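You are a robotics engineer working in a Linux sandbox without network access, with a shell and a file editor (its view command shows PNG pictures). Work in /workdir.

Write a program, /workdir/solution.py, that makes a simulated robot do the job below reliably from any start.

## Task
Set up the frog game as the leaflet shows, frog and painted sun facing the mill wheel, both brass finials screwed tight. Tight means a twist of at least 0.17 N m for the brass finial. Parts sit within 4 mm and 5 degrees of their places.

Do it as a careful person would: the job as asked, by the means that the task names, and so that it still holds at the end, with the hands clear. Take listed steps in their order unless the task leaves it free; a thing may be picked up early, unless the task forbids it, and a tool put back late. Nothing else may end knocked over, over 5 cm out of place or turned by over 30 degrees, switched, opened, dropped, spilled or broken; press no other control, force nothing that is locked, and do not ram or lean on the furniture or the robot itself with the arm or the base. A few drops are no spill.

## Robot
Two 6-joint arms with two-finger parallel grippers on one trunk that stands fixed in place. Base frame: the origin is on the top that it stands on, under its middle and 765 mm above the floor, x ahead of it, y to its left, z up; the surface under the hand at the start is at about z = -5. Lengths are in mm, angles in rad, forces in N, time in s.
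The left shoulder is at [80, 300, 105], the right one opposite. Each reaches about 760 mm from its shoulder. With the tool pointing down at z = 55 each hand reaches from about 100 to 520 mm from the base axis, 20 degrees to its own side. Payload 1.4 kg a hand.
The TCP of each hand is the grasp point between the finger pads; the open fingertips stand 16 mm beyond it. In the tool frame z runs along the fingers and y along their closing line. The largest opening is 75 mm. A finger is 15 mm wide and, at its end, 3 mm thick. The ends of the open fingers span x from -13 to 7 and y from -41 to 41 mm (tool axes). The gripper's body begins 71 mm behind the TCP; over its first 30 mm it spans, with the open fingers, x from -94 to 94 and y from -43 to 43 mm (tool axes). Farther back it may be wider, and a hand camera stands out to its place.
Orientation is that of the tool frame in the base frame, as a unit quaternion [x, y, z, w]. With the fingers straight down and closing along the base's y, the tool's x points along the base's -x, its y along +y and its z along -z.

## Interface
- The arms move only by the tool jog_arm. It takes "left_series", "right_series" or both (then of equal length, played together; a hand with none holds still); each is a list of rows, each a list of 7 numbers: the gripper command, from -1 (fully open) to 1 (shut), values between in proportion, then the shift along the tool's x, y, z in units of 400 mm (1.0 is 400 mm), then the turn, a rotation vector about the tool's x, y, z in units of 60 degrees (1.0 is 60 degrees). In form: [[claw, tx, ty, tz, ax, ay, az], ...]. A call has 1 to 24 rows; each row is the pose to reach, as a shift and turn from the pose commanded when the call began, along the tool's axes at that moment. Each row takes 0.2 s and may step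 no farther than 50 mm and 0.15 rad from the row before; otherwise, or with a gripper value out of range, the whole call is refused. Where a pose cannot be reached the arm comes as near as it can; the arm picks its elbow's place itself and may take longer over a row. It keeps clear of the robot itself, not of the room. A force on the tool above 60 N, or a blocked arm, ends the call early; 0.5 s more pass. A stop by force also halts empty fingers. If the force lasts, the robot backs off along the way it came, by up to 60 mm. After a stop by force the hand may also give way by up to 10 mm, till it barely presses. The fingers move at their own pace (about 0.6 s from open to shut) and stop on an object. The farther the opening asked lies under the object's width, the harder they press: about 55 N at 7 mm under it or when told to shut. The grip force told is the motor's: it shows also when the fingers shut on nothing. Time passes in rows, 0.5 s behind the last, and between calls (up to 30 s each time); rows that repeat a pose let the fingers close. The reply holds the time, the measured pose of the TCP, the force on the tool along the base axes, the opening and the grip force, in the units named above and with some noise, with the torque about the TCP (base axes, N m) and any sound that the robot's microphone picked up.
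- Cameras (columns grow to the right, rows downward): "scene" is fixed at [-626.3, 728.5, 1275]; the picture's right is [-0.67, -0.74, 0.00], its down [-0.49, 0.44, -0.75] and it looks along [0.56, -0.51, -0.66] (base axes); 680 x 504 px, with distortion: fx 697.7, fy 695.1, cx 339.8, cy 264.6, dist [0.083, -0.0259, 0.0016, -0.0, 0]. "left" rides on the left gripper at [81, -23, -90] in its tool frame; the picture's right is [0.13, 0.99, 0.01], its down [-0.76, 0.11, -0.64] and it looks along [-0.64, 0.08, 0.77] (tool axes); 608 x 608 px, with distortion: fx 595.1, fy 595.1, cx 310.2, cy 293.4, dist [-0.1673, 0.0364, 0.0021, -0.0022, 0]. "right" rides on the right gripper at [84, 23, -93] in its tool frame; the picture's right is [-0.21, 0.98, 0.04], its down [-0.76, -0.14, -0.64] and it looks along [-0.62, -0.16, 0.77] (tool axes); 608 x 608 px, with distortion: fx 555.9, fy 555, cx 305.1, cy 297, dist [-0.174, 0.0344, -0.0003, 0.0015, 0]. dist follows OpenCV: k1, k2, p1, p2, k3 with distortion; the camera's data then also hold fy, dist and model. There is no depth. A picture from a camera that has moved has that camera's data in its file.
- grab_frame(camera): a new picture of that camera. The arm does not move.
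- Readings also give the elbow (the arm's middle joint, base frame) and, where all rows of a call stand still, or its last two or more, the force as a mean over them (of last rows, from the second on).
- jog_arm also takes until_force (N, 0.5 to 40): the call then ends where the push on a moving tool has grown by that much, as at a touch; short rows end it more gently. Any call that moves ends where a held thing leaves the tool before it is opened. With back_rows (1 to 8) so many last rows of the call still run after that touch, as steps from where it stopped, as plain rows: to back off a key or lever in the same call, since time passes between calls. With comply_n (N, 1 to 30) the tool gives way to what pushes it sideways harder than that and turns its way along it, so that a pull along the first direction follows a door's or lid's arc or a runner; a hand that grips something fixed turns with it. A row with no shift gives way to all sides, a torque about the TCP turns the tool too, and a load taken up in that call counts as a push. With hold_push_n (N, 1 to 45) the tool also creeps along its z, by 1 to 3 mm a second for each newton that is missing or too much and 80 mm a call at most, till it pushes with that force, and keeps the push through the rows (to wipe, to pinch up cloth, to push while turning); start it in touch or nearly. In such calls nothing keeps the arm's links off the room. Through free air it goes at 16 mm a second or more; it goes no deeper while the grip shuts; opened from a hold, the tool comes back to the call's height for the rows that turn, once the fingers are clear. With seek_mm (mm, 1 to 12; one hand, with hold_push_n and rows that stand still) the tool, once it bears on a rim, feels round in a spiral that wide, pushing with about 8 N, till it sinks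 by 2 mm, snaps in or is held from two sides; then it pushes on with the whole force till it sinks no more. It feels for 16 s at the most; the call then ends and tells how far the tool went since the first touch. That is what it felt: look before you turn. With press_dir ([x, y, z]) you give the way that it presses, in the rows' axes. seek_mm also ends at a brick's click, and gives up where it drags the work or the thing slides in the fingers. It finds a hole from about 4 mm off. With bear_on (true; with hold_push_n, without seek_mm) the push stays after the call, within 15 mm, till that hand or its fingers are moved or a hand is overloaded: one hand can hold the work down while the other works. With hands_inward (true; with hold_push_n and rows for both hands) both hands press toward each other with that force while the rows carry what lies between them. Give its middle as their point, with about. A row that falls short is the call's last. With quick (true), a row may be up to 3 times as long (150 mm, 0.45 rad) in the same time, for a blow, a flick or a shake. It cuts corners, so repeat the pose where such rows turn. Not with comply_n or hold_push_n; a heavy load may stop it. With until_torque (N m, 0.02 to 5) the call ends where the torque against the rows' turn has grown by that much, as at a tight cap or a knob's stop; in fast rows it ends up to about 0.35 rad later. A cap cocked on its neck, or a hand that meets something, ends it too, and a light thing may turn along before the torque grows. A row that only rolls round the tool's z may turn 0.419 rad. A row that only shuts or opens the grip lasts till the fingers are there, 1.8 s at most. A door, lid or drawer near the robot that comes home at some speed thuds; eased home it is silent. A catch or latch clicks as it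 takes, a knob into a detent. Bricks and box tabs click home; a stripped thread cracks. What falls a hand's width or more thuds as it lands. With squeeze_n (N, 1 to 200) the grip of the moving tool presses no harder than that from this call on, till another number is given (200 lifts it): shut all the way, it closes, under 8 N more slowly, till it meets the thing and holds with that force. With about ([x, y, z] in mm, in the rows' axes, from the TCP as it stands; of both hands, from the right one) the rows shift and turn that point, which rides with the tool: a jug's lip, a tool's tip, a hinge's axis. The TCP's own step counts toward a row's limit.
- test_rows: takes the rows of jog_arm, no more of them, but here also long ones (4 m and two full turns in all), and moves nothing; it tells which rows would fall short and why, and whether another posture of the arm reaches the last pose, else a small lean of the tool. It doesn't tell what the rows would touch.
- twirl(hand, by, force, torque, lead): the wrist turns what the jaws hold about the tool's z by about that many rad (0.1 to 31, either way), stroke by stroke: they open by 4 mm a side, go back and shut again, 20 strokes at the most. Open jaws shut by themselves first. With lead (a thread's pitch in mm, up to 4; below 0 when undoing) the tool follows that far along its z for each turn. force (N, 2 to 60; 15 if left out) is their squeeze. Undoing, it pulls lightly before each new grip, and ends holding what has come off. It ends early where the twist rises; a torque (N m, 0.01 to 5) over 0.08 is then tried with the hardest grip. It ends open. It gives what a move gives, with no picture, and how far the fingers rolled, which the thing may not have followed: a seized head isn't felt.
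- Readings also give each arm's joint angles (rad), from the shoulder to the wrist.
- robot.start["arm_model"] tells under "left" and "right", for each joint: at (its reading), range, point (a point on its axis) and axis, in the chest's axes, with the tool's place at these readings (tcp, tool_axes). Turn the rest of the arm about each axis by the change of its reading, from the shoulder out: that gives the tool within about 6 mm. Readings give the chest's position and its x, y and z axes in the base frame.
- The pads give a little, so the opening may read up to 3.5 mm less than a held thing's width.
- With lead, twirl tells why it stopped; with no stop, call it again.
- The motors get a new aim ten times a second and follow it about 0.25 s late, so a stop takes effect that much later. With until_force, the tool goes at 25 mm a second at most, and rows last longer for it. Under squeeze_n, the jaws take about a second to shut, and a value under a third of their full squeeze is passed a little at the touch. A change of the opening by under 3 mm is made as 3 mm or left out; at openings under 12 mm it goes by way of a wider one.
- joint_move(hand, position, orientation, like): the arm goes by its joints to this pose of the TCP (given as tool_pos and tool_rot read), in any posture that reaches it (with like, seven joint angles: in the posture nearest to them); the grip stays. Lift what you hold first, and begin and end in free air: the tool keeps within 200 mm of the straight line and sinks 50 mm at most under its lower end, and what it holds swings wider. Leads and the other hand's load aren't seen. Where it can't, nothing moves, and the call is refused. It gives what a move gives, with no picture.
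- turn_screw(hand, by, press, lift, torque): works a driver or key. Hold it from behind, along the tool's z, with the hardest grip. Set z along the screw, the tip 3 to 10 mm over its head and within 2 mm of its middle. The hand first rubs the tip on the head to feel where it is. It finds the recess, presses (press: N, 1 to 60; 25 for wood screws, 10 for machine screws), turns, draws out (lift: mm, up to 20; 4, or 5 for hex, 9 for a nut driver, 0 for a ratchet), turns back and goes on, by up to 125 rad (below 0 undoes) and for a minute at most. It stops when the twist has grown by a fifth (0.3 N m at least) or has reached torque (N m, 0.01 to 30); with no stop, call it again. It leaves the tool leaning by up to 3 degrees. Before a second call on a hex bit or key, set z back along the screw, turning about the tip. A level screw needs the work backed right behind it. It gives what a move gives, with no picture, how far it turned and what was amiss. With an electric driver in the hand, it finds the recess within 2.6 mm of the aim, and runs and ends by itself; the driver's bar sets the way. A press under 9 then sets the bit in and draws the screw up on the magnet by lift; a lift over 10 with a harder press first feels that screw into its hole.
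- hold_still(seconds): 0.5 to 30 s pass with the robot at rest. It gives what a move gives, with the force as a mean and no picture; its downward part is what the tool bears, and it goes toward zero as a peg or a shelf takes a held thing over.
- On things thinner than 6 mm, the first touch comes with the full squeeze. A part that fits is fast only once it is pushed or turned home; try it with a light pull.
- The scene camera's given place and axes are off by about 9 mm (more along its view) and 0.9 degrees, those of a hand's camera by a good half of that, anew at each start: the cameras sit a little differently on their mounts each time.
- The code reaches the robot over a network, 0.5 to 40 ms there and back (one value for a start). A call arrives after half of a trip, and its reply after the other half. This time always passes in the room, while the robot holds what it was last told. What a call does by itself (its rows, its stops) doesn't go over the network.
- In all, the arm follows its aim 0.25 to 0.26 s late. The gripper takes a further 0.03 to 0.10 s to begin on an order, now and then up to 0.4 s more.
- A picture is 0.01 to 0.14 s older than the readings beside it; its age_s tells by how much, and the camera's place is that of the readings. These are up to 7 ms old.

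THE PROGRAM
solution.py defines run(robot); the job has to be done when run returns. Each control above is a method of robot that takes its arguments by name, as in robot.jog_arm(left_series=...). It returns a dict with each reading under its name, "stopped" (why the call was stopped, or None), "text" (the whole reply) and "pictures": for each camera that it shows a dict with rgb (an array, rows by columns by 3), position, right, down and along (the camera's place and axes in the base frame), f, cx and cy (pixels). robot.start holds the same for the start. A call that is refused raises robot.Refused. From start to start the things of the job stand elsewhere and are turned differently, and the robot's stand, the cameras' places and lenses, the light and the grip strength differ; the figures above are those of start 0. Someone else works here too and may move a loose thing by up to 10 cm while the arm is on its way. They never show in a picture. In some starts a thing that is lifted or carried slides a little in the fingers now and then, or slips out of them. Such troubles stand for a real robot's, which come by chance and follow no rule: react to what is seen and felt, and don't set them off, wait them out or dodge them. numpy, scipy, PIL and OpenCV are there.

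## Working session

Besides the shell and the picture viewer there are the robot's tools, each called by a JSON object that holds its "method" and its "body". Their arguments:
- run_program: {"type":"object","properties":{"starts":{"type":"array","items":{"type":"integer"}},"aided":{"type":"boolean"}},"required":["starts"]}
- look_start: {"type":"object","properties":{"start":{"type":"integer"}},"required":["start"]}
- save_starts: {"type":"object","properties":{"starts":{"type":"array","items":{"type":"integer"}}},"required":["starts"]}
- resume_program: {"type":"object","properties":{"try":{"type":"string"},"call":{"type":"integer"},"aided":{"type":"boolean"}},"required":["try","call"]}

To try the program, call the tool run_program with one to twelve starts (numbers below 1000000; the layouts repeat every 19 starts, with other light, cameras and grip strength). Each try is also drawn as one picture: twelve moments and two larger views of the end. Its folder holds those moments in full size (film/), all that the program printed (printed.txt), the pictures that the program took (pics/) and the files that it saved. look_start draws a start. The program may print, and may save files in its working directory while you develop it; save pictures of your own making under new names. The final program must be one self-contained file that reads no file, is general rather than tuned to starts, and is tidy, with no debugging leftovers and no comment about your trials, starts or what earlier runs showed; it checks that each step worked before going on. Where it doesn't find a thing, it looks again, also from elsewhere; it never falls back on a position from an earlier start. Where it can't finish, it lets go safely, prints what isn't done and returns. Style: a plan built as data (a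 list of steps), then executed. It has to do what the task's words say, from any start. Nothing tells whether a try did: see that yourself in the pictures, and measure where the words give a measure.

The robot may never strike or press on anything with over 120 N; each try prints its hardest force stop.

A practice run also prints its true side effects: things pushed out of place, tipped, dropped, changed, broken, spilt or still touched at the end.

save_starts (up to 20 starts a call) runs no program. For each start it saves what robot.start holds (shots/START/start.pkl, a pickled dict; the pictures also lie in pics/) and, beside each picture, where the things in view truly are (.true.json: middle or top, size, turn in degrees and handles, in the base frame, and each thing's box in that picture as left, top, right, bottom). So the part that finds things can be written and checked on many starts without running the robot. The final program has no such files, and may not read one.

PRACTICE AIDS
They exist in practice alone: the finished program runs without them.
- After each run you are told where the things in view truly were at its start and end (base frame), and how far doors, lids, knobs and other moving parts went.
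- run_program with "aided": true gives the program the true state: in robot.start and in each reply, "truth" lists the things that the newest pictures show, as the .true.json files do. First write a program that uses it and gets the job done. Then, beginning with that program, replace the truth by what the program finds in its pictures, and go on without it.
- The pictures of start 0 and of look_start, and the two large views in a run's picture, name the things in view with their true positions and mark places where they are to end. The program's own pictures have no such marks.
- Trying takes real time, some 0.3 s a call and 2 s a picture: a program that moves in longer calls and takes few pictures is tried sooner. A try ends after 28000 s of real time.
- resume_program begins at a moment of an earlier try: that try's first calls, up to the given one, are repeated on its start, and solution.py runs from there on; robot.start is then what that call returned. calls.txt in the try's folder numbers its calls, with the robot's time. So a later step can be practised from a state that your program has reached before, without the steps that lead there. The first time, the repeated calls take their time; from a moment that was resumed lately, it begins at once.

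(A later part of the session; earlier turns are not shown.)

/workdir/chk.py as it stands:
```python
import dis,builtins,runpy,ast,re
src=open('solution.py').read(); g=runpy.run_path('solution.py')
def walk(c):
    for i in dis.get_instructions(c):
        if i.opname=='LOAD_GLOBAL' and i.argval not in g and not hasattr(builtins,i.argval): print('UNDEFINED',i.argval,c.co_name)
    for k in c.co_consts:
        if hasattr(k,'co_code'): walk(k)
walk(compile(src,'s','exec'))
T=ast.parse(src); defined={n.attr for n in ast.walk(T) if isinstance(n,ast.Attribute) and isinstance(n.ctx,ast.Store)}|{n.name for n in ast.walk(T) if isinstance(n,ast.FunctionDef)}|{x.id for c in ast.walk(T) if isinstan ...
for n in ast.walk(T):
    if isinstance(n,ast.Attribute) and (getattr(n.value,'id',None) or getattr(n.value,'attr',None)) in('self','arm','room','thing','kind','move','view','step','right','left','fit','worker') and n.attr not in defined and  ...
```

{"method": "run_program", "body": {"starts": [0,10,14], "aided": true}}

```text
start 0: the program ran to its end; ended at 1240 s after 618 calls; force stops 0; side effects: sp bridge1 is still touched; picture: runs/035_start0/film.png
truly, at the start (base frame, mm): frog game cabinet middle [431.0, -191.0, 26.0], turned -88.0 degrees; grooved post middle [227.0, -6.0, 73.0], turned 91.0 degrees; side fence middle [289.0, 118.0, 59.0], turned -86.0 degrees; mill fork middle [364.0, -384.0, 30.0], turned -88.0 degrees; arched bridge middle [198.0, -594.0, 10.0], turned -136.0 degrees; grooved post middle [367.0, 3.0, 73.0], turned 94.0 degrees; side fence middle [293.0, 58.0, 59.0], turned -86.0 degrees; mill fork middle [358.0, -420.0, 29.0], turned 8.0 degrees; arched bridge middle [337.0, -570.0, 12.0], turned 53.0 degrees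; sun panel middle [295.0, 172.0, 70.0], turned -171.0 degrees; mill wheel middle [502.0, -530.0, 20.0], turned -81.0 degrees; brass frog middle [258.0, -418.0, 38.0], turned 92.0 degrees; brass finial middle [513.0, -435.0, 20.0], turned 106.0 degrees; brass finial middle [231.0, -364.0, 20.0], turned 125.0 degrees; unsealed sauce bottle middle [527.0, 358.0, 102.0], turned 55.0 degrees; frog board middle [357.0, -474.0, 11.0], turned -88.0 degrees
truly, at the end (base frame, mm): frog game cabinet middle [431.0, -191.0, 26.0], turned -88.0 degrees; grooved post middle [227.0, -6.0, 73.0], turned 91.0 degrees; side fence middle [289.0, 118.0, 59.0], turned -86.0 degrees; mill fork middle [347.0, -222.0, 68.0], turned 92.0 degrees; arched bridge middle [349.0, -274.0, 69.0], turned 92.0 degrees; grooved post middle [367.0, 3.0, 73.0], turned 94.0 degrees; side fence middle [293.0, 58.0, 59.0], turned -86.0 degrees; mill fork middle [345.0, -168.0, 68.0], turned 93.0 degrees; arched bridge middle [342.0, -114.0, 91.0], turned 92.0 degrees; sun panel middle [295.0, 172.0, 70.0], turned -171.0 degrees; mill wheel middle [346.0, -194.0, 81.0], turned -88.0 degrees; brass frog middle [428.0, -191.0, 76.0], turned -88.0 degrees; brass finial middle [513.0, -435.0, 20.0], turned 106.0 degrees; brass finial middle [231.0, -364.0, 20.0], turned 125.0 degrees; fence board middle [291.0, 88.0, 14.0], turned -86.0 degrees; frog board middle [357.0, -474.0, 11.0], turned -88.0 degrees
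truly, parts that move: capper bell slides from 0 (shut) to 20 (open) mm: -0 at the start, -0 to -0 on the way, -0 at the end
answer
Refused: row 1 steps farther than a row can; nothing moved

start 10: the program ran to its end; ended at 1239 s after 639 calls; force stops 0; side effects: sp post1 is still touched; picture: runs/035_start10/film.png
truly, at the start (base frame, mm): frog game cabinet middle [404.0, -251.0, 30.0], turned -94.0 degrees; grooved post middle [273.0, -46.0, 78.0], turned -91.0 degrees; side fence middle [344.0, 73.0, 64.0], turned -91.0 degrees; mill fork middle [315.0, -435.0, 34.0], turned -86.0 degrees; arched bridge middle [121.0, -635.0, 24.0], turned 140.0 degrees; grooved post middle [413.0, -48.0, 78.0], turned -176.0 degrees; side fence middle [343.0, 13.0, 64.0], turned -91.0 degrees; mill fork middle [311.0, -495.0, 34.0], turned -94.0 degrees; arched bridge middle [251.0, -641.0, 16.0], turned 138.0 degrees; sun panel middle [345.0, 133.0, 77.0], turned -1.0 degrees; mill wheel middle [302.0, -552.0, 24.0], turned -94.0 degrees; brass frog middle [247.0, -422.0, 42.0], turned 112.0 degrees; brass finial middle [403.0, -590.0, 24.0], turned 21.0 degrees; crown capper middle [402.0, 456.0, 184.0], turned -4.0 degrees; unsealed sauce bottle middle [552.0, 213.0, 106.0], turned -37.0 degrees; frog board middle [299.0, -524.0, 16.0], turned -94.0 degrees
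truly, at the end (base frame, mm): frog game cabinet middle [405.0, -252.0, 30.0], turned -94.0 degrees; grooved post middle [505.0, -384.0, 102.0], turned 175.0 degrees; side fence middle [344.0, 73.0, 64.0], turned -91.0 degrees; mill fork middle [318.0, -272.0, 72.0], turned -94.0 degrees; arched bridge middle [326.0, -165.0, 74.0], turned -94.0 degrees; grooved post middle [522.0, -134.0, 135.0], turned 175.0 degrees; side fence middle [343.0, 13.0, 64.0], turned -91.0 degrees; mill fork middle [322.0, -218.0, 72.0], turned -94.0 degrees; arched bridge middle [314.0, -325.0, 74.0], turned 86.0 degrees; sun panel middle [345.0, 133.0, 77.0], turned -1.0 degrees; mill wheel middle [320.0, -243.0, 85.0], turned -94.0 degrees; brass frog middle [401.0, -251.0, 81.0], turned -95.0 degrees; brass finial middle [403.0, -594.0, 24.0], turned 21.0 degrees; bread roll middle [656.0, -15.0, 30.0]; bread basket middle [652.0, 35.0, 27.0], turned -80.0 degrees; bread roll middle [648.0, 85.0, 30.0]
truly, parts that move: capper bell slides from 0 (shut) to 20 (open) mm: -0 at the start, -0 to -0 on the way, -0 at the end
answer
Refused: row 1 steps farther than a row can; nothing moved

start 14: the program ran to its end; ended at 455 s after 214 calls; force stops 0; side effects: none; picture: runs/035_start14/film.png
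truly, at the start (base frame, mm): frog game cabinet middle [357.0, -353.0, 30.0], turned -102.0 degrees; grooved post middle [247.0, -134.0, 77.0], turned 163.0 degrees; side fence middle [341.0, -32.0, 63.0], turned -102.0 degrees; mill fork middle [243.0, -522.0, 34.0], turned -102.0 degrees; arched bridge middle [18.0, -672.0, 13.0], turned -33.0 degrees; grooved post middle [384.0, -164.0, 77.0], turned 164.0 degrees; side fence middle [328.0, -90.0, 63.0], turned -102.0 degrees; mill fork middle [254.0, -563.0, 33.0], turned 67.0 degrees; arched bridge middle [148.0, -713.0, 16.0], turned 145.0 degrees; sun panel middle [354.0, 27.0, 76.0], turned -12.0 degrees; mill wheel middle [280.0, -620.0, 23.0], turned -154.0 degrees; brass frog middle [-2.0, -480.0, 20.0], turned 168.0 degrees; brass finial middle [381.0, -557.0, 24.0], turned -134.0 degrees; brass finial middle [275.0, -690.0, 24.0], turned -53.0 degrees; crown capper middle [456.0, 348.0, 184.0], turned -12.0 degrees; capper bell middle [452.0, 333.0, 264.0], slid to -0.0 (shut 0.0, open 20.0)
truly, at the end (base frame, mm): frog game cabinet middle [357.0, -353.0, 30.0], turned -102.0 degrees; grooved post middle [247.0, -134.0, 77.0], turned 163.0 degrees; side fence middle [341.0, -32.0, 63.0], turned -102.0 degrees; mill fork middle [243.0, -522.0, 34.0], turned -102.0 degrees; arched bridge middle [18.0, -672.0, 13.0], turned -33.0 degrees; grooved post middle [384.0, -164.0, 77.0], turned 164.0 degrees; side fence middle [328.0, -90.0, 63.0], turned -102.0 degrees; mill fork middle [254.0, -563.0, 33.0], turned 67.0 degrees; arched bridge middle [148.0, -713.0, 16.0], turned 145.0 degrees; sun panel middle [354.0, 27.0, 76.0], turned -12.0 degrees; mill wheel middle [280.0, -620.0, 23.0], turned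 -154.0 degrees; brass frog middle [-2.0, -480.0, 20.0], turned 168.0 degrees; brass finial middle [381.0, -557.0, 24.0], turned -134.0 degrees; brass finial middle [275.0, -690.0, 24.0], turned -53.0 degrees; frog board middle [214.0, -608.0, 15.0], turned -102.0 degrees; capper bell middle [452.0, 333.0, 264.0], slid to -0.0 (shut 0.0, open 20.0)
truly, parts that move: capper bell slides from 0 (shut) to 20 (open) mm: -0 at the start, -0 to -0 on the way, -0 at the end; capper lever turns from -80 (shut) to 20 (open) degrees: -80 at the start, -80 to -80 on the way, -80 at the end
 2278, in carry_out
    raise Trouble(why)
<run_path>.Trouble: no grip brings the frog to its place
```

```bash
cd /workdir; ls; wc src/*.py dev.py; cat b.sh lg.sh; ls runs | tail -8
```

```text
__pycache__
b.sh
ba.pkl
ba.py
cabfit.py
cam.py
chk.py
crops.py
dev.py
ex1.py
ex10.py
ex11.py
ex12.py
ex13.py
ex2.py
ex3.py
ex4.py
ex5.py
ex6.py
ex7.py
ex8.py
ex9.py
exhead.py
fitall.py
frogpose.pkl
kcal.py
kcal2.py
kcal3.py
kin.py
lg.sh
lib.py
mfit.py
mont.py
mv.py
par.sh
pics
runs
shots
sim.py
solution.py
src
src_ctx5
start0
sv
t1.py
t10.py
t11.py
t12.py
t13.py
t14.py
t15.py
t16.py
t17.py
t18.py
t19.py
t2.py
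t20.py
t21.py
t22.py
t23.py
t24.py
t25.py
t26.py
t27.py
t28.py
t29.py
t3.py
t30.py
t31.py
t32.py
t33.py
t34.py
t35.py
t4.py
t5.py
t6.py
t7.py
t8.py
t9.py
tab.py
tr.py
v
vw.py
   109    383   2832 src/a_base.py
   260   1699  12861 src/b_cam.py
   207   1386  10759 src/b_solid.py
   197   1544  10793 src/c_parts.py
   285   1872  15189 src/d_arm.py
   320   2134  17296 src/e_room.py
   224   1385  11700 src/f_find.py
   266   1442  13548 src/g_scout.py
   336   2086  17239 src/h_fit.py
    92    381   3863 src/i_job.py
    62    280   3603 dev.py
  2358  14592 119683 total
cd /workdir; cat src/[a-x]_*.py dev.py $1 > solution.py; python3 chk.py
grep -v "register\| found \|^ \|^$\|^During\|^Trace" runs/$1/log.txt | awk -v a=${2:-0} -v b=${3:-99999} '$1>=a && $1<=b' | cut -c1-${4:-130}
033_start3
034_start0
034_start10
034_start14
034_start3
035_start0
035_start10
035_start14
```

```bash
cd /workdir; cat src/d_arm.py
```

```text
# ---------------------------------------------------------------- the arms

UPPER_ARM, FOREARM, WRIST_LINK = 264.06, np.array([-60.0, 0, 245.0]), 74.0
TCP_FROM_WRIST = np.array([44.0, 0, 166.25])
LINK_MASSES = (1.4, 1.0, 0.45, 1.1)
FRICTION_LAG = np.array([0.11, 0.17, 0.14, 0.10, 0.15, 0.19]) * DEG
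BACKLASH = np.array([0.1, 0.02, 0.02, 0.01, 0.04, 0.02]) * DEG
PLAY_TORQUE = np.array([1, 0.5, 0.5, 0.1, 0.05, 0.03])
STIFFNESS = np.array([80, 80, 80, 10, 10, 10]) * 1000.0
WIGGLE = np.outer([1, -0.85, 0.7, -0.6, 0.5, -0.4, 0.3, -0.2, 0.1, 0], [0.45, 0.5, -0.5, -0.5, 0.5, 0.5]) * DEG


class Arm:
    """One arm: its kinematics, the errors of its readings, and its moves.

    Joints are counted alike for both arms: yaw, shoulder, elbow, wrist pitch, wrist yaw, roll.
    `motors` are joint angles as read; `joints` are the true ones.  `load` is the thing in the
    fingers, `held` its pose on the tool and `burden` its weight.
    """

    def __init__(self, robot, name):
        self.robot, self.name = robot, name
        start, used = robot.start, [0, 1, 3, 4, 5, 6]
        model = start["arm_model"][name]
        self.side = 1 if name == "left" else -1
        self.signs = np.array([-self.side, 1, 1, 1, -self.side, -self.side])
        self.zero = np.array([0, 0, 0, 0, np.pi / 2, 0])
        self.range = np.sort((np.array(model["range"])[used] - self.zero[:, None]) * self.signs[:, None])
        self.base = np.array([*model["point"][0][:2], start["chest position"][2]])
        self.stand = shift(self.base)
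        self.offset, self.sag, self.play = np.zeros(6), np.zeros(6), np.zeros(6)
        self.lash, self.droop = np.zeros(6), np.zeros(6)
        self.motors = None
        self.claw = -1.0
        self.load, self.held, self.burden = None, np.eye(4), 0.0
        self.note(start)
        self.commanded = self.read
        self.told_mount = inv(self.read) @ View(start["pictures"][name]).told
        self.mount = self.told_mount

    def links(self, joints):
        """Poses of the shoulder, elbow, wrist pitch joint, wrist and tool."""
        q = np.asarray(joints, float)
        shoulder = self.stand @ spins(2, q[..., 0]) @ shift(20, 0, 0) @ spins(1, q[..., 1])
        elbow = shoulder @ shift(0, 0, UPPER_ARM) @ spins(1, q[..., 2])
        pitch = elbow @ shift(FOREARM) @ spins(1, q[..., 3])
        wrist = pitch @ shift(0, 0, WRIST_LINK) @ spins(0, q[..., 4])
        return shoulder, elbow, pitch, wrist, wrist @ spins(2, q[..., 5]) @ shift(TCP_FROM_WRIST)

    def forward(self, joints):
        return self.links(joints)[-1]

    def solve(self, poses):
        """Joints for tool poses, and how far (rad) they stay within the limits; below 0 is out of reach."""
        poses = inv(self.stand) @ np.asarray(poses)
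        wrist = poses[..., :3, 3] - poses[..., :3, :3] @ TCP_FROM_WRIST
        yaw, radius = np.arctan2(wrist[..., 1], wrist[..., 0]), np.hypot(wrist[..., 0], wrist[..., 1])
        rot = spins(2, -yaw) @ poses
        pitch = np.arctan2(rot[..., 0, 2], rot[..., 2, 2]) % (2 * np.pi)
        out = radius - 20 - WRIST_LINK * np.sin(pitch)
        up = wrist[..., 2] - WRIST_LINK * np.cos(pitch)
        fore = np.linalg.norm(FOREARM)
        cos = (out ** 2 + up ** 2 - UPPER_ARM ** 2 - fore ** 2) / (2 * UPPER_ARM * fore)
        bend = np.arccos(np.clip(cos, -1, 1))
        shoulder = np.arctan2(out, up) - np.arctan2(fore * np.sin(bend), UPPER_ARM + fore * np.cos(bend))
        elbow = bend + np.arctan2(-FOREARM[0], FOREARM[2])
        joints = np.stack([yaw, shoulder, elbow, pitch - shoulder - elbow, -np.arcsin(np.clip(rot[..., 1, 2], -1, 1)),
                           np.arctan2(rot[..., 1, 0], rot[..., 1, 1])], -1)
        motors = joints - self.offset
        room = np.minimum(motors - self.range[:, 0], self.range[:, 1] - motors).min(-1)
        return joints, np.min([room, np.where(cos < 1, bend - 0.2, 0.8 - cos), (radius - 60) / 300], 0)

    def least_turn(self, tool, point, axis):
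        """The least angle by which a tool pose must be turned about an axis through a point to come within reach."""
        angles = np.arange(56) * DEG
        return angles[self.solve([about(point, turn(axis, a)) @ tool for a in angles])[1].clip(None, 0.05).argmax()]

    def motors_at(self, reading):
        return self.solve(self.stand @ shift(-self.base) @ reading)[0]

    def reading_at(self, motors):
        return shift(self.base) @ inv(self.stand) @ self.forward(motors)

    def loads(self, joints):
        """The torque that gravity puts on each joint, in N m."""
        shoulder, elbow, pitch, wrist, tool = self.links(joints)
        p = [f[..., :3, 3] for f in (shoulder, elbow, pitch, wrist, tool)]
        middles = [(p[0] + p[1]) / 2, (p[1] + p[2]) / 2, 0.3 * p[2] + 0.7 * p[3], 0.8 * p[3] + 0.2 * p[4]]
        axes = [shoulder[..., :3, 1]] * 3 + [wrist[..., :3, 0], tool[..., :3, 2]]
        torques = [np.zeros(p[0].shape[:-1])]
        for axis, k in zip(axes, (0, 1, 2, 3, 3)):
            lever = sum(m * (c - p[k]) for m, c in zip(LINK_MASSES[k:], middles[k:]))
            torques.append((np.cross(lever, -9.81e-3 * Z) * axis).sum(-1))
        return np.stack(torques, -1)

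    def errors(self, joints, lash):
        loads = self.loads(joints)
        return self.offset + self.sag * loads + self.play * np.tanh(loads / PLAY_TORQUE) - BACKLASH * lash

    def true_joints(self, motors, lash):
        return motors + self.errors(motors + self.offset, lash)

    def motor_joints(self, joints, lash):
        return joints - self.errors(joints, lash)

    @property
    def joints(self):
        return self.true_joints(self.motors, self.lash)

    @property
    def tool(self):
        return self.forward(self.joints)

    def note(self, reply):
        """Takes in the readings of a reply."""
        self.read = frame(Rotation.from_quat(reply[self.name + "_tool_rot"]).as_matrix(),
                          reply[self.name + "_tool_pos"])
        self.width = reply[self.name + "_width"]
        self.force = np.array(reply[self.name + "_wrist_force"])
        self.torque = np.array(reply[self.name + "_ft_torque"])
        self.moved_to(self.motors_at(self.read))
        if self.load:
            self.load.pose = self.tool @ self.held

    def moved_to(self, motors):
        if self.motors is not None:
            self.lash = np.clip(self.lash + (motors - self.motors) / (0.12 * DEG), -1, 1)
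        self.motors = motors

    def picture(self):
        view = View(self.robot.grab_frame(camera=self.name)["pictures"][self.name], self)
        self.moved_to(self.motors_at(view.told @ inv(self.told_mount)))
        view.joints, view.lash, view.width = self.motors, self.lash, self.width
        view.pose = self.tool @ self.mount
        view.screens = [(gripper_solid(round(self.width)), self.tool, 1.0)]
        return view

    def yielding(self, joints, force):
        """How far the joints' commands must lead for the middle of the load to be pushed with a force."""
        shoulder, elbow, pitch, wrist, tool = self.links(joints)
        point = tool @ self.held @ [*(self.load.kind.solid.middle if self.load else (0, 0, 0)), 1]
        hinges = [(self.stand, 2), (shoulder, 1), (elbow, 1), (pitch, 1), (wrist, 0), (wrist, 2)]
        return np.stack([np.cross(f[..., :3, k], (point - f[..., 3])[..., :3]) @ force for f, k in hinges], -1) / STIFFNESS

    def commands(self, joints, lash, lead, push):
        """The poses to command for true joints, so that the load is borne and pushed with a force."""
        motors = self.motor_joints(joints, lash) + self.yielding(joints, self.burden * Z + push) + self.droop + lead
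        return self.reading_at(np.clip(motors, self.range[:, 0] + 0.004, self.range[:, 1] - 0.004))

    def send(self, poses, **options):
        """Sends commanded poses as rows."""
        while True:
            rows, origin = [], inv(self.commanded)
            for pose in poses[:20]:
                step = origin @ pose
                if rows and np.linalg.norm(rotvec(step)) > 2.4:
                    break
                rows.append([float(v) for v in (self.claw, *step[:3, 3] / 400, *rotvec(step) / (60 * DEG))])
            reply = self.robot.jog_arm(**{self.name + "_series": rows}, **options)
            self.note(reply)
            self.cut_short = bool(reply["stopped"]) or "out of reach" in reply["text"]
            self.commanded = self.read if self.cut_short else poses[len(rows) - 1]
            poses = poses[len(rows):]
            if self.load and self.claw == 1 and (self.width < 2 or "left the tool" in str(reply["stopped"])):
                raise Lost(self.load, "has slipped out of the fingers")
            if self.cut_short or not poses:
                return

    def follow(self, path, pace=40.0, rest=0, push=0.0):
        """Moves through true joint angles, at most `pace` mm a row, and stands still for `rest` rows."""
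        path = np.vstack([self.joints, path])
        dense = np.vstack([np.linspace(a, b, int(np.abs(b - a).max() / (pace / 4000)) + 2)[1:]
                           for a, b in zip(path, path[1:])])
        way = np.clip((dense - np.vstack([np.tile(path[0], (4, 1)), dense])[:len(dense)]) / (0.1 * DEG), -1, 1)
        aims, poses, last = self.commands(dense, way, FRICTION_LAG * way, push), [], self.commanded
        for aim, following in zip(aims, [*aims[1:], None]):
            if following is not None:
                far, angle = gap(last, following)
                if far < pace and angle < pace / 300:
                    continue
            far, angle = gap(last, aim)
            count = int(max(far / 48, angle / 0.145)) + 1
            poses += [between(last, aim, (i + 1) / count) for i in range(count)]
            last = aim
        self.send(poses + [last] * rest)

    def glide(self, tools, pace=12.0, rest=0, push=0.0):
        """Moves the tool in straight lines through poses."""
        dense = []
        for a, b in zip([self.tool, *tools], tools):
            far, angle = gap(a, b)
            count = int(max(far / 6, angle / 0.04)) + 1
            dense += [between(a, b, (i + 1) / count) for i in range(count)]
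        joints, room = self.solve(dense)
        if room.min() < -0.1:
            raise Trouble(f"a place is out of the {self.name} arm's reach")
        self.follow(joints, pace, rest, push)

    def shake(self, goal, size=1.0, push=0.0):
        """Goes to a pose close by with a fading wiggle, which works the joints through their friction."""
        self.send(list(self.commands(self.solve(goal)[0], 0, size * WIGGLE, push)))

    def weigh(self):
        """Learns the load's weight from how far it draws the joints from their commands."""
        self.shake(self.tool)
        per_newton = self.yielding(self.joints, Z)
        self.burden = max(0, (self.motors_at(self.commanded) - self.motors) @ per_newton / (per_newton @ per_newton))

    def trim(self, goal, point, gains):
        """Shifts later commands by shares of what a point on the tool misses at `goal`.  Gives the miss."""
        miss, askew = apply(goal, point) - apply(self.tool, point), rotvec(goal @ inv(self.tool))
        askew *= max(0, 1 - 0.3 * DEG / (np.linalg.norm(askew) + 1e-9)) * gains[0]
        better = shift(miss * gains) @ about(apply(goal, point), turn(askew)) @ goal
        self.droop = np.clip(self.droop + self.solve(better)[0] - self.solve(goal)[0], -0.1, 0.1)
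        return miss

    def settle(self, goal, point=(0, 0, 0), within=0.5, tries=4):
        """Brings a point on the tool to rest where `goal` puts it."""
        for _ in range(tries):
            self.shake(goal)
            miss = self.trim(goal, point, np.full(3, 0.7))
            if np.linalg.norm(miss * [1, 1, 0.4]) < within:
                break

    def relax(self):
        """Takes the command back to where the tool is, so that it pushes on nothing."""
        self.droop, self.burden = np.zeros(6), 0.0
        self.send([self.read])

    def set_width(self, width):
        self.claw = float(np.clip(1 - 2 * width / OPEN_WIDTH, -1, 1))

    def grip(self, width, **options):
        self.set_width(width)
        self.send([self.commanded], **options)


def sight_fingers(arm, views):
    """Finds where the camera sits against the fingers, which stay sharp in a mean of pictures."""
    mean = copy.copy(views[0])
    mean.rgb, mean.cache, mean.screens = np.mean([v.rgb for v in views], 0), {}, []
    mean.pose = mount = arm.told_mount
    rot, spread = mount[:3, :3], np.diag([5, 5, 5, 0.4 * DEG, 0.4 * DEG, 0.4 * DEG])
    doubt = np.block([[rot, np.cross(mount[:3, 3], rot.T).T], [np.zeros((3, 3)), rot]]) @ spread
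    fit = max((fit_solid([mean], gripper_solid(round(mean.width)), np.eye(4), doubt, (), (30, 20, 12, 8, 5, 3, 2, 2),
                         0.01, twist(doubt @ [x, y, 0, 0, 0, 0])) for x in (-1, 0, 1) for y in (-1, 0, 1)),
              key=lambda f: f.score)
    trace('fingers', arm.name, fit.score, fit.pose[:3, 3], rotvec(fit.pose) / DEG)
    arm.finger_mount, arm.mount_doubt = mount, spread
    if fit.score > 0.35:
        arm.finger_mount = inv(fit.pose) @ mount
        arm.mount_doubt = spread @ np.linalg.cholesky(4 * np.linalg.inv(fit.info) + np.diag([0.003] * 3 + [0.1] * 3))
    arm.mount = arm.finger_mount


def calibrate(arms, views, cabinet):
    """Fits the arms' errors and the cabinet's pose to the views that show it.  Gives how far each misses it."""
    usual = np.array([np.zeros(6), [0, 0.03, 0.06, 0.2, 0.5, 0.1], [0, 0.25, 0.1, 0.11, 0.11, 0.04]]) * DEG
    doubt = np.array([[0.7, 0.5, 0.5, 4, 4, 4], [0, 0.015, 0.06, 0.12, 0.3, 0.3], [0, 0.07, 0, 0.07, 0.04, 0.03]]) * DEG
    chest, showing = np.mean([arm.base for arm in arms], 0), [view for view in views if view.on_cabinet is not None]

    def adopt(v):
        for arm, w in zip(arms, v[6:].reshape(len(arms), 27)):
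            arm.offset, arm.sag, arm.play = usual + doubt * w[:18].reshape(3, 6)
            arm.stand = about(chest, turn([0.2 * v[4], 1.5 * v[5], 0], DEG)) @ shift(arm.base + w[18:21])
            arm.mount = arm.finger_mount @ twist(arm.mount_doubt @ w[21:])
        return shift(cabinet.pose[:3, 3] + 100 * v[:3]) @ turn(Z, heading(cabinet.pose) + v[3])

    def misses(v):
        placed, out = adopt(v), [v]
        for arm in arms:
            own = [(view.joints, view.lash, inv(view.on_cabinet)) for view in showing if view.arm is arm]
            if own:
                motors, lash, seen = (np.array(column) for column in zip(*own))
                miss = inv(placed) @ arm.forward(arm.true_joints(motors, lash)) @ arm.mount @ seen
                miss = np.c_[miss[:, :3, 3] / 0.5, rotvec(miss) / (0.1 * DEG)]
                out.append((miss / (1 + (miss ** 2).mean(1, keepdims=True) / 4) ** 0.4).ravel())
        return np.concatenate(out)

    cabinet.pose = adopt(least_squares(misses, np.zeros(6 + 27 * len(arms)), max_nfev=60).x)
    for view in views:
        tool = view.arm.forward(view.arm.true_joints(view.joints, view.lash))
        view.pose, view.screens[0] = tool @ view.arm.mount, (view.screens[0][0], tool, 1.0)
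    return np.array([gap(view.pose @ inv(view.on_cabinet), cabinet.pose)[0] for view in showing])
```

```bash
cd /workdir; cat src/h_fit.py
```

```text
# ---------------------------------------------------------------- handling the parts

KNOB, KNOB_WIDTH = 21.0, 25
FENCE_CORNER, FENCE_TAB = 132.3 * X, -12.0 * Z


def misfit(thing, goal):
    """How far a thing sticks out of the shape that it would have at a goal."""
    solid = thing.kind.solid
    return solid.distance(apply(inv(goal) @ thing.pose, solid.corners)).max()


def leaning(angle, height):
    """The panel over its seat, with its top leaning toward the sun's side."""
    return shift(0, 0, height) @ turn(X, -angle)


def rearing(angle, height, back=2.0):
    """A fence over its seat, with its tall end raised."""
    return shift(-back, 0, height) @ about(FENCE_CORNER, turn(Y, -angle))


class Fitter(Scout):
    """Takes parts with the right hand and fits them while the left hand watches.

    Seats, and the poses that a held part is steered through, are in the cabinet's frame.
    """

    # ------------------------------------------------------------ taking and leaving

    def take(self, thing, move):
        arm, kind = self.right, thing.kind
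        grip = move.grip @ move.pick.skew
        arm.set_width(move.width + move.pick.spare)
        self.travel_to(arm, thing.pose @ grip @ shift(0, 0, -APPROACH))
        arm.settle(thing.pose @ grip @ shift(0, 0, -APPROACH), PAD * Z, 1.0, 2)
        view = self.picture(arm)
        fit = fit_solid([view], kind.solid, thing.pose, spread_about(grip, spread(1.0, 0.6)),
                        self.room.screens(thing.middle, [thing]), (12, 8, 5, 3, 2, 2), 0.1)
        trace(' take', kind.name, move.width, fit.score, fit.shown, (inv(thing.pose @ grip) @ fit.pose @ grip)[:3, 3])
        keep_fit([view], kind.name, fit)
        if fit.score < 0.3 and fit.shown > 30:
            raise Trouble(f"the {kind.name} has moved")
        thing.pose = fit.pose
        arm.glide([thing.pose @ grip], 9.0, 2)
        off = apply(inv(thing.pose @ grip) @ arm.tool, PAD * Z) - PAD * Z
        if np.linalg.norm(off) < 5:
            arm.grip(0, squeeze_n=200)
        trace('  shut', arm.width, off)
        if not -4 < arm.width - move.width < 2.5:
            self.let_go(move.width + move.pick.spare)
            raise Trouble(f"the fingers missed the {kind.name}")
        arm.load, arm.held = thing, shift(-off[0], 0, -off[2]) @ inv(move.grip)
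        self.lift()

    def lift(self):
        """Raises the held part straight up, rocking it and pulling harder where it sticks."""
        arm, kind = self.right, self.right.load.kind
        start, part = arm.tool, arm.tool @ arm.held
        for pull, rock in ((0, 0), (1.5, 0), (1.5, 8), (1.5, -8), (4, 0), (4, 8), (8, 0)):
            if rock:
                heel = apply(part, kind.bounds[0, int(rock > 0), 0] * X)
                arm.glide([shift(0, 0, 6) @ about(heel, turn(part[:3, 1], rock * DEG)) @ start], 4.0, 2, pull * Z)
            arm.glide([shift(0, 0, kind.rise) @ start], 8.0, 2, pull * Z)
            trace('  lift', pull, rock, arm.tool[:3, 3] - start[:3, 3])
            if arm.tool[2, 3] - start[2, 3] > kind.rise - 7:
                arm.burden = pull
                arm.weigh()
                trace('  weight', arm.burden, arm.width)
                return
        raise Trouble(f"the {kind.name} is stuck")

    def let_go(self, width):
        """Opens the fingers and draws them back."""
        arm = self.right
        arm.load = None
        arm.relax()
        arm.grip(width, squeeze_n=200)
        back = arm.tool @ shift(0, 0, -APPROACH)
        axis = unit(np.cross(back[:3, 3] - arm.base, Z))
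        arm.glide([about(back[:3, 3], turn(axis, arm.least_turn(back, back[:3, 3], axis))) @ back])

    def set_down(self, pose):
        arm = self.right
        tool = pose @ inv(arm.held)
        self.travel_to(arm, shift(0, 0, arm.load.kind.rise) @ tool)
        arm.settle(shift(0, 0, arm.load.kind.rise) @ tool, PAD * Z, 1.5, 2)
        arm.glide([shift(0, 0, -3) @ tool], 4.0, 2, -arm.burden * Z)
        trace('  set down', arm.tool[:3, 3] - tool[:3, 3])
        self.let_go(arm.width + 12)

    # ------------------------------------------------------------ steering a held part

    def holding(self, pose):
        """The pose of the tool that holds the part at a pose."""
        return self.cabinet.pose @ pose @ inv(self.right.held)

    def miss(self, pose, point):
        """How far a point of the held part is from where a pose puts it."""
        return apply(inv(self.cabinet.pose) @ self.right.tool @ self.right.held, point) - apply(pose, point)

    def locate_load(self, views, span, mark=None):
        """Corrects the pose of the held part to where the views show it against the cabinet.  Gives the fit's weight."""
        arm, thing = self.right, self.right.load
        views = [view for view in views if self.anchor(view, mark)]
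        swings = np.arange(-int(span / 1.5), int(span / 1.5) + 1) * 3 / thing.kind.solid.radius
        poses = [arm.tool @ about(PAD * Z, turn(Y, swing)) @ arm.held for swing in swings]
        doubt = spread_about(inv(arm.held) @ shift(PAD * Z), span * spread(0.5, (0.15, 0.5, 0.15)))
        fit = find_solid(views, thing.kind.solid, poses, span, doubt, self.room.screens(thing.middle, [thing]), 0.1)
        trace('   locate', ''.join(v.arm.name[0] for v in views), fit.score, int(fit.shown), fit.pose[:3, 3] - thing.pose[:3, 3], rotvec(inv(arm.tool) @ fit.pose @ inv(arm.held)) / DEG, np.abs(fit.slips).max(initial=0))
        keep_fit(views, thing.kind.name, fit)
        if fit.weight > 0.35:
            thing.pose, arm.held = fit.pose, inv(arm.tool) @ fit.pose
        return fit.weight

    def approach(self, pose, tip, mark=None):
        """Brings the held part to a pose and finds it there from three sides; the left hand stays to watch.

        If the part is not where it should be against the cabinet, the cabinet has been moved or the part has slid.
        """
        arm, point = self.right, apply(pose, tip) * [0.9, 0.9, 0.6] + 10 * Z
        for sure in (False, True):
            self.travel_to(arm, self.holding(pose))
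            held, views = arm.held, [self.watch(self.left, point, 260)]
            far, angle = gap(views[0].pose @ inv(views[0].on_cabinet), self.cabinet.pose)
            if sure or (far < 20 and angle < 4 * DEG):
                views += [self.watch(self.left, point, 260, views), self.picture(arm)]
                if self.locate_load(views, 6.0, mark) > 0.45 and (sure or gap(held, arm.held)[0] < 7):
                    return
                if sure and self.locate_load(views, 15.0, mark) > 0.35:
                    return
            arm.held = held
            self.follow_cabinet()
        raise Trouble(f"the {arm.load.kind.name} is not to be seen in the fingers")

    def hover(self, pose, tip, mark=None):
        """Holds the part still at a pose, with its tip true to half a millimetre."""
        arm = self.right
        arm.glide([self.holding(pose)], 5.0)
        for _ in range(5):
            arm.settle(self.holding(pose), apply(arm.held, tip), 0.7, 3)
            views = [self.picture(a) for a in self.arms]
            if self.locate_load(views, 1.0, mark) < 0.45:
                self.locate_load(views, 8.0, mark)
            trace('  hover', self.miss(pose, tip), rotvec(arm.tool @ inv(self.holding(pose))) / DEG)
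            if np.linalg.norm(self.miss(pose, tip) * [1, 1, 0.2]) < 0.6:
                break

    def dip(self, mouth, tip, depth):
        """Lowers the hovering part till its tip would be `depth` below the mouth of its seat."""
        arm = self.right
        for height in (3, 1, -2, -depth):
            aim = self.holding(shift(0, 0, height) @ mouth)
            arm.glide([aim], 2.0)
            arm.trim(aim, apply(arm.held, tip), np.full(3, 0.5 * (height > 0)))
        trace('  dip', self.miss(mouth, tip))

    def enter(self, mouth, tip, mark=None, sunk=3.0):
        """Gets the tip of the held part into its seat; at the pose `mouth` the tip is level with the seat's rim."""
        for attempt in range(6):
            if attempt % 2 == 0:
                self.approach(shift(0, 0, 10) @ mouth, tip, mark)
            self.hover(shift(0, 0, 6) @ mouth, tip, mark)
            self.dip(mouth, tip, 6)
            for size in (0.6, 1.0, 0):
                if self.miss(mouth, tip)[2] < -sunk:
                    return
                self.right.shake(self.holding(shift(0, 0, -6) @ mouth), size)
                trace('  shaken', self.miss(mouth, tip))
            self.right.glide([self.holding(shift(0, 0, 10) @ mouth)], 5.0)
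        raise Trouble(f"the {self.right.load.kind.name} finds no way into its seat")

    def lower(self, seat):
        """Takes the entered part down till it stops, wiggling and pushing it where it binds."""
        arm, stuck = self.right, 0
        height = self.miss(seat, np.zeros(3))[2]
        while stuck < (4 if height > 1 else 1):
            aim = self.holding(shift(0, 0, max(height - 7, -4)) @ seat)
            if stuck or height < 4:
                arm.shake(aim, 1.0, -(1 + 2 * stuck) * Z)
            else:
                arm.glide([aim], 4.0)
            now = self.miss(seat, np.zeros(3))[2]
            height, stuck = now, stuck + 1 if now > height - 2 else 0
        trace('  lowered', stuck, self.miss(seat, np.zeros(3)), rotvec(arm.tool @ inv(self.holding(seat))) / DEG)
        self.let_go(arm.width + 12)

    # ------------------------------------------------------------ the ways in which parts go in

    def plug(self, seat):
        """Sets a part's peg, pins or axle straight down into its seat."""
        depth = self.right.load.kind.depth
        self.enter(shift(0, 0, depth) @ seat, -depth * seat[2, :3])
        self.lower(seat)

    def post_at(self, seat):
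        return min(self.room.of("post"), key=lambda post: gap(post.pose, self.cabinet.pose @ seat)[0])

    def slide_fence(self, seat):
        """Sets the tall end's corner into the post's groove, levels the fence on the way down, and plugs its tab."""
        arm = self.right
        corner = apply(self.cabinet.pose @ seat @ rearing(0, 110), FENCE_CORNER)
        angle = max(6 * DEG, arm.least_turn(self.holding(seat @ rearing(0, 110)), corner, -self.cabinet.pose[:3, 1]))
        self.enter(seat @ rearing(angle, POST_HEIGHT), FENCE_CORNER, self.post_at(seat))
        for share, height in ((1, 80), (0.7, 60), (0.3, 40), (0, 22)):
            arm.glide([self.holding(seat @ rearing(share * angle, height, -2))], 5.0)
            trace('  slide', angle / DEG, self.miss(seat @ rearing(share * angle, height, 0), FENCE_CORNER))
        self.enter(seat @ shift(-FENCE_TAB), FENCE_TAB)
        self.lower(seat)

    def slide_panel(self, seat):
        """Rests the leaning panel in the mouths of both grooves, then stands it up and lets it down in a light grip."""
        arm, ends = self.right, mirrored(115 * X + 3 * Y, X)
        over = self.cabinet.pose @ seat @ leaning(0, 112)
        lean = max(16 * DEG, arm.least_turn(over @ inv(arm.held), over[:3, 3], -over[:3, 0]))
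        for aside in (0, 1, -1, 2, -2):
            self.approach(seat @ leaning(lean, 112), np.zeros(3))
            self.hover(seat @ shift(aside * X) @ leaning(lean, 107), np.zeros(3))
            self.dip(seat @ shift(aside * X) @ leaning(lean, 101), np.zeros(3), 10)
            arm.shake(self.holding(seat @ leaning(lean, 91)))
            trace('  ends', lean / DEG, *self.miss(seat, ends))
            if self.miss(seat, ends)[:, 2].max() < POST_HEIGHT - 1.5:
                break
            arm.glide([self.holding(seat @ leaning(lean, 112))], 5.0)
        else:
            raise Trouble("the panel finds no way into the grooves")
        arm.grip(0, squeeze_n=4)
        path = [(a, np.interp(a / DEG, (-5, 2, 8, 16), (80, 84, 90, 93))) for a in np.arange(lean, -5 * DEG, -3 * DEG)]
        tools, twisted = [], 0.0
        for angle, height in path + [(-5 * DEG, 72), (-3 * DEG, 55), (0, 35), (0, -3)]:
            tool = self.holding(seat @ leaning(angle, height))
            twisted = max(twisted, arm.least_turn(tool, apply(tool, PAD * Z), -over[:3, 0]))
            tools.append(about(apply(tool, PAD * Z), turn(over[:3, 0], -twisted)) @ tool)
        with contextlib.suppress(Lost):
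            arm.glide(tools, 3.0)
            arm.shake(tools[-1])
        trace('  slid', twisted / DEG, arm.width, arm.tool[:3, 3] - tools[-1][:3, 3])
        self.let_go(34)

    def strokes(self, foot):
        """Poses of the tool round a finial with its foot at a point, clockwise over the widest angle in reach."""
        arm, best = self.right, []
        yaws = np.arctan2(*(foot - arm.base)[1::-1]) + np.arange(80, -81, -4) * DEG
        for pitch in np.arange(44, 62, 4) * DEG:
            tools = np.array([shift(foot + KNOB * Z) @ tool_rot(yaw, pitch) @ shift(0, 0, -PAD) for yaw in yaws])
            free = arm.solve(shift(0, 0, STUD) @ tools)[1] > 0.06
            free[free] = self.room.clearance(arm, arm.solve(tools[free])[0], KNOB_WIDTH + 9, self.room.of("finial")) > 3
            runs = [[k for k, _ in run] for clear, run in itertools.groupby(enumerate(free), lambda f: f[1]) if clear]
            best = max([best] + [tools[run][:31] for run in runs], key=len)
        if len(best) < 6:
            raise Trouble("the hand has no room to turn the finial")
        return best

    def lag(self):
        """How far the right hand is held back from turning clockwise."""
        return -rotvec(self.right.commanded @ inv(self.right.read))[2]

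    def screw(self, seat):
        """Sets a finial on its stud and turns it down, stroke by stroke, till it withstands a firm twist."""
        arm, finial = self.right, self.right.load
        self.enter(seat @ shift(0, 0, STUD), np.zeros(3), self.post_at(seat), 1.0)
        foot = apply(self.cabinet.pose, seat[:3, 3])
        knob = apply(arm.held, KNOB * Z)
        tools = self.strokes(foot) @ shift(0, -knob[1], 0)
        height = self.miss(seat, np.zeros(3))[2]
        arm.load, arm.burden = None, 0.0
        for stroke in range(int(10 * 90 / len(tools))):
            arm.grip(KNOB_WIDTH + 9)
            nearest = np.argmin([gap(arm.tool, tool)[1] for tool in tools])
            arm.glide(shift(0, 0, height) @ tools[nearest::-1], 44.0, 1)
            arm.grip(0, squeeze_n=18)
            arm.glide(shift(0, 0, height - 3) @ tools, 30.0, 1)
            height = max(0.0, height - len(tools) / 90)
            trace('  stroke', stroke, len(tools), arm.width, self.lag() / DEG, apply(arm.tool, PAD * Z) - foot)
            if abs(arm.width - KNOB_WIDTH) > 4:
                break
            if self.lag() > 1.2 * DEG and self.tighten(shift(0, 0, height) @ tools):
                finial.pose = self.cabinet.pose @ seat
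                return self.let_go(KNOB_WIDTH + 12)
        self.let_go(KNOB_WIDTH + 12)
        raise Trouble("the finial does not go tight")

    def tighten(self, tools):
        """Twists the finial in the hardest grip.  Gives whether it held the hand back by well over the twist asked for."""
        arm, middle = self.right, len(tools) // 2
        arm.grip(KNOB_WIDTH + 9)
        arm.glide(tools[:middle - 3:-1], 44.0)
        arm.shake(tools[middle - 2])
        arm.grip(0, squeeze_n=200)
        for angle in range(3, 28, 2):
            arm.glide([about(apply(tools[0], PAD * Z), turn(Z, -angle * DEG)) @ tools[middle - 2]], 5.0, 1)
            trace('  tighten', angle, self.lag() / DEG, arm.torque)
            if self.lag() > 2.2 * DEG:
                return True
        return False


# ---------------------------------------------------------------- the plan

@dataclass
class Way:
    """How a part goes in: the Fitter's method, the poses against its seat of which the hand must reach one
    with a firm grip, and those against that one which it must reach as well."""
    method: object
    goals: tuple = (np.eye(4),)
    above: tuple = ()


@dataclass
class Step:
    words: str
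    part: str
    seat: np.ndarray
    way: Way


PLUG, SCREW = Way(Fitter.plug), Way(Fitter.screw)
BETWEEN_POSTS = Way(Fitter.slide_panel, [leaning(a * DEG, 92) for a in range(18, 52, 3)], [20])
DOWN_THE_POST = Way(Fitter.slide_fence, above=[24, rearing(24 * DEG, 110)])
PLAN = [
    Step("the frog, facing the mill wheel", "frog", shift(0, 0, 0), PLUG),
    Step("the right mill fork", "fork", shift(-85, -27, 0), PLUG),
    Step("the left mill fork", "fork", shift(-85, 27, 0), PLUG),
    Step("the mill wheel", "wheel", shift(-85, 0, 25), PLUG),
    Step("the right bridge", "bridge", shift(-85, -80, 0) @ turn(Z, 90 * DEG), PLUG),
    Step("the left bridge", "bridge", shift(-85, 80, 0) @ turn(Z, 90 * DEG), PLUG),
    Step("the right post", "post", shift(110, -125, 0), PLUG),
    Step("the left post", "post", shift(110, 125, 0), PLUG),
    Step("the panel, its sun facing the mill wheel", "panel", shift(110, 0, 0) @ turn(Z, 90 * DEG), BETWEEN_POSTS),
    Step("the right fence", "fence", shift(-30, -125, 0), DOWN_THE_POST),
    Step("the left fence", "fence", shift(-30, 125, 0), DOWN_THE_POST),
    Step("the right finial, screwed tight", "finial", shift(110, -125, POST_HEIGHT), SCREW),
    Step("the left finial, screwed tight", "finial", shift(110, 125, POST_HEIGHT), SCREW),
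]
```

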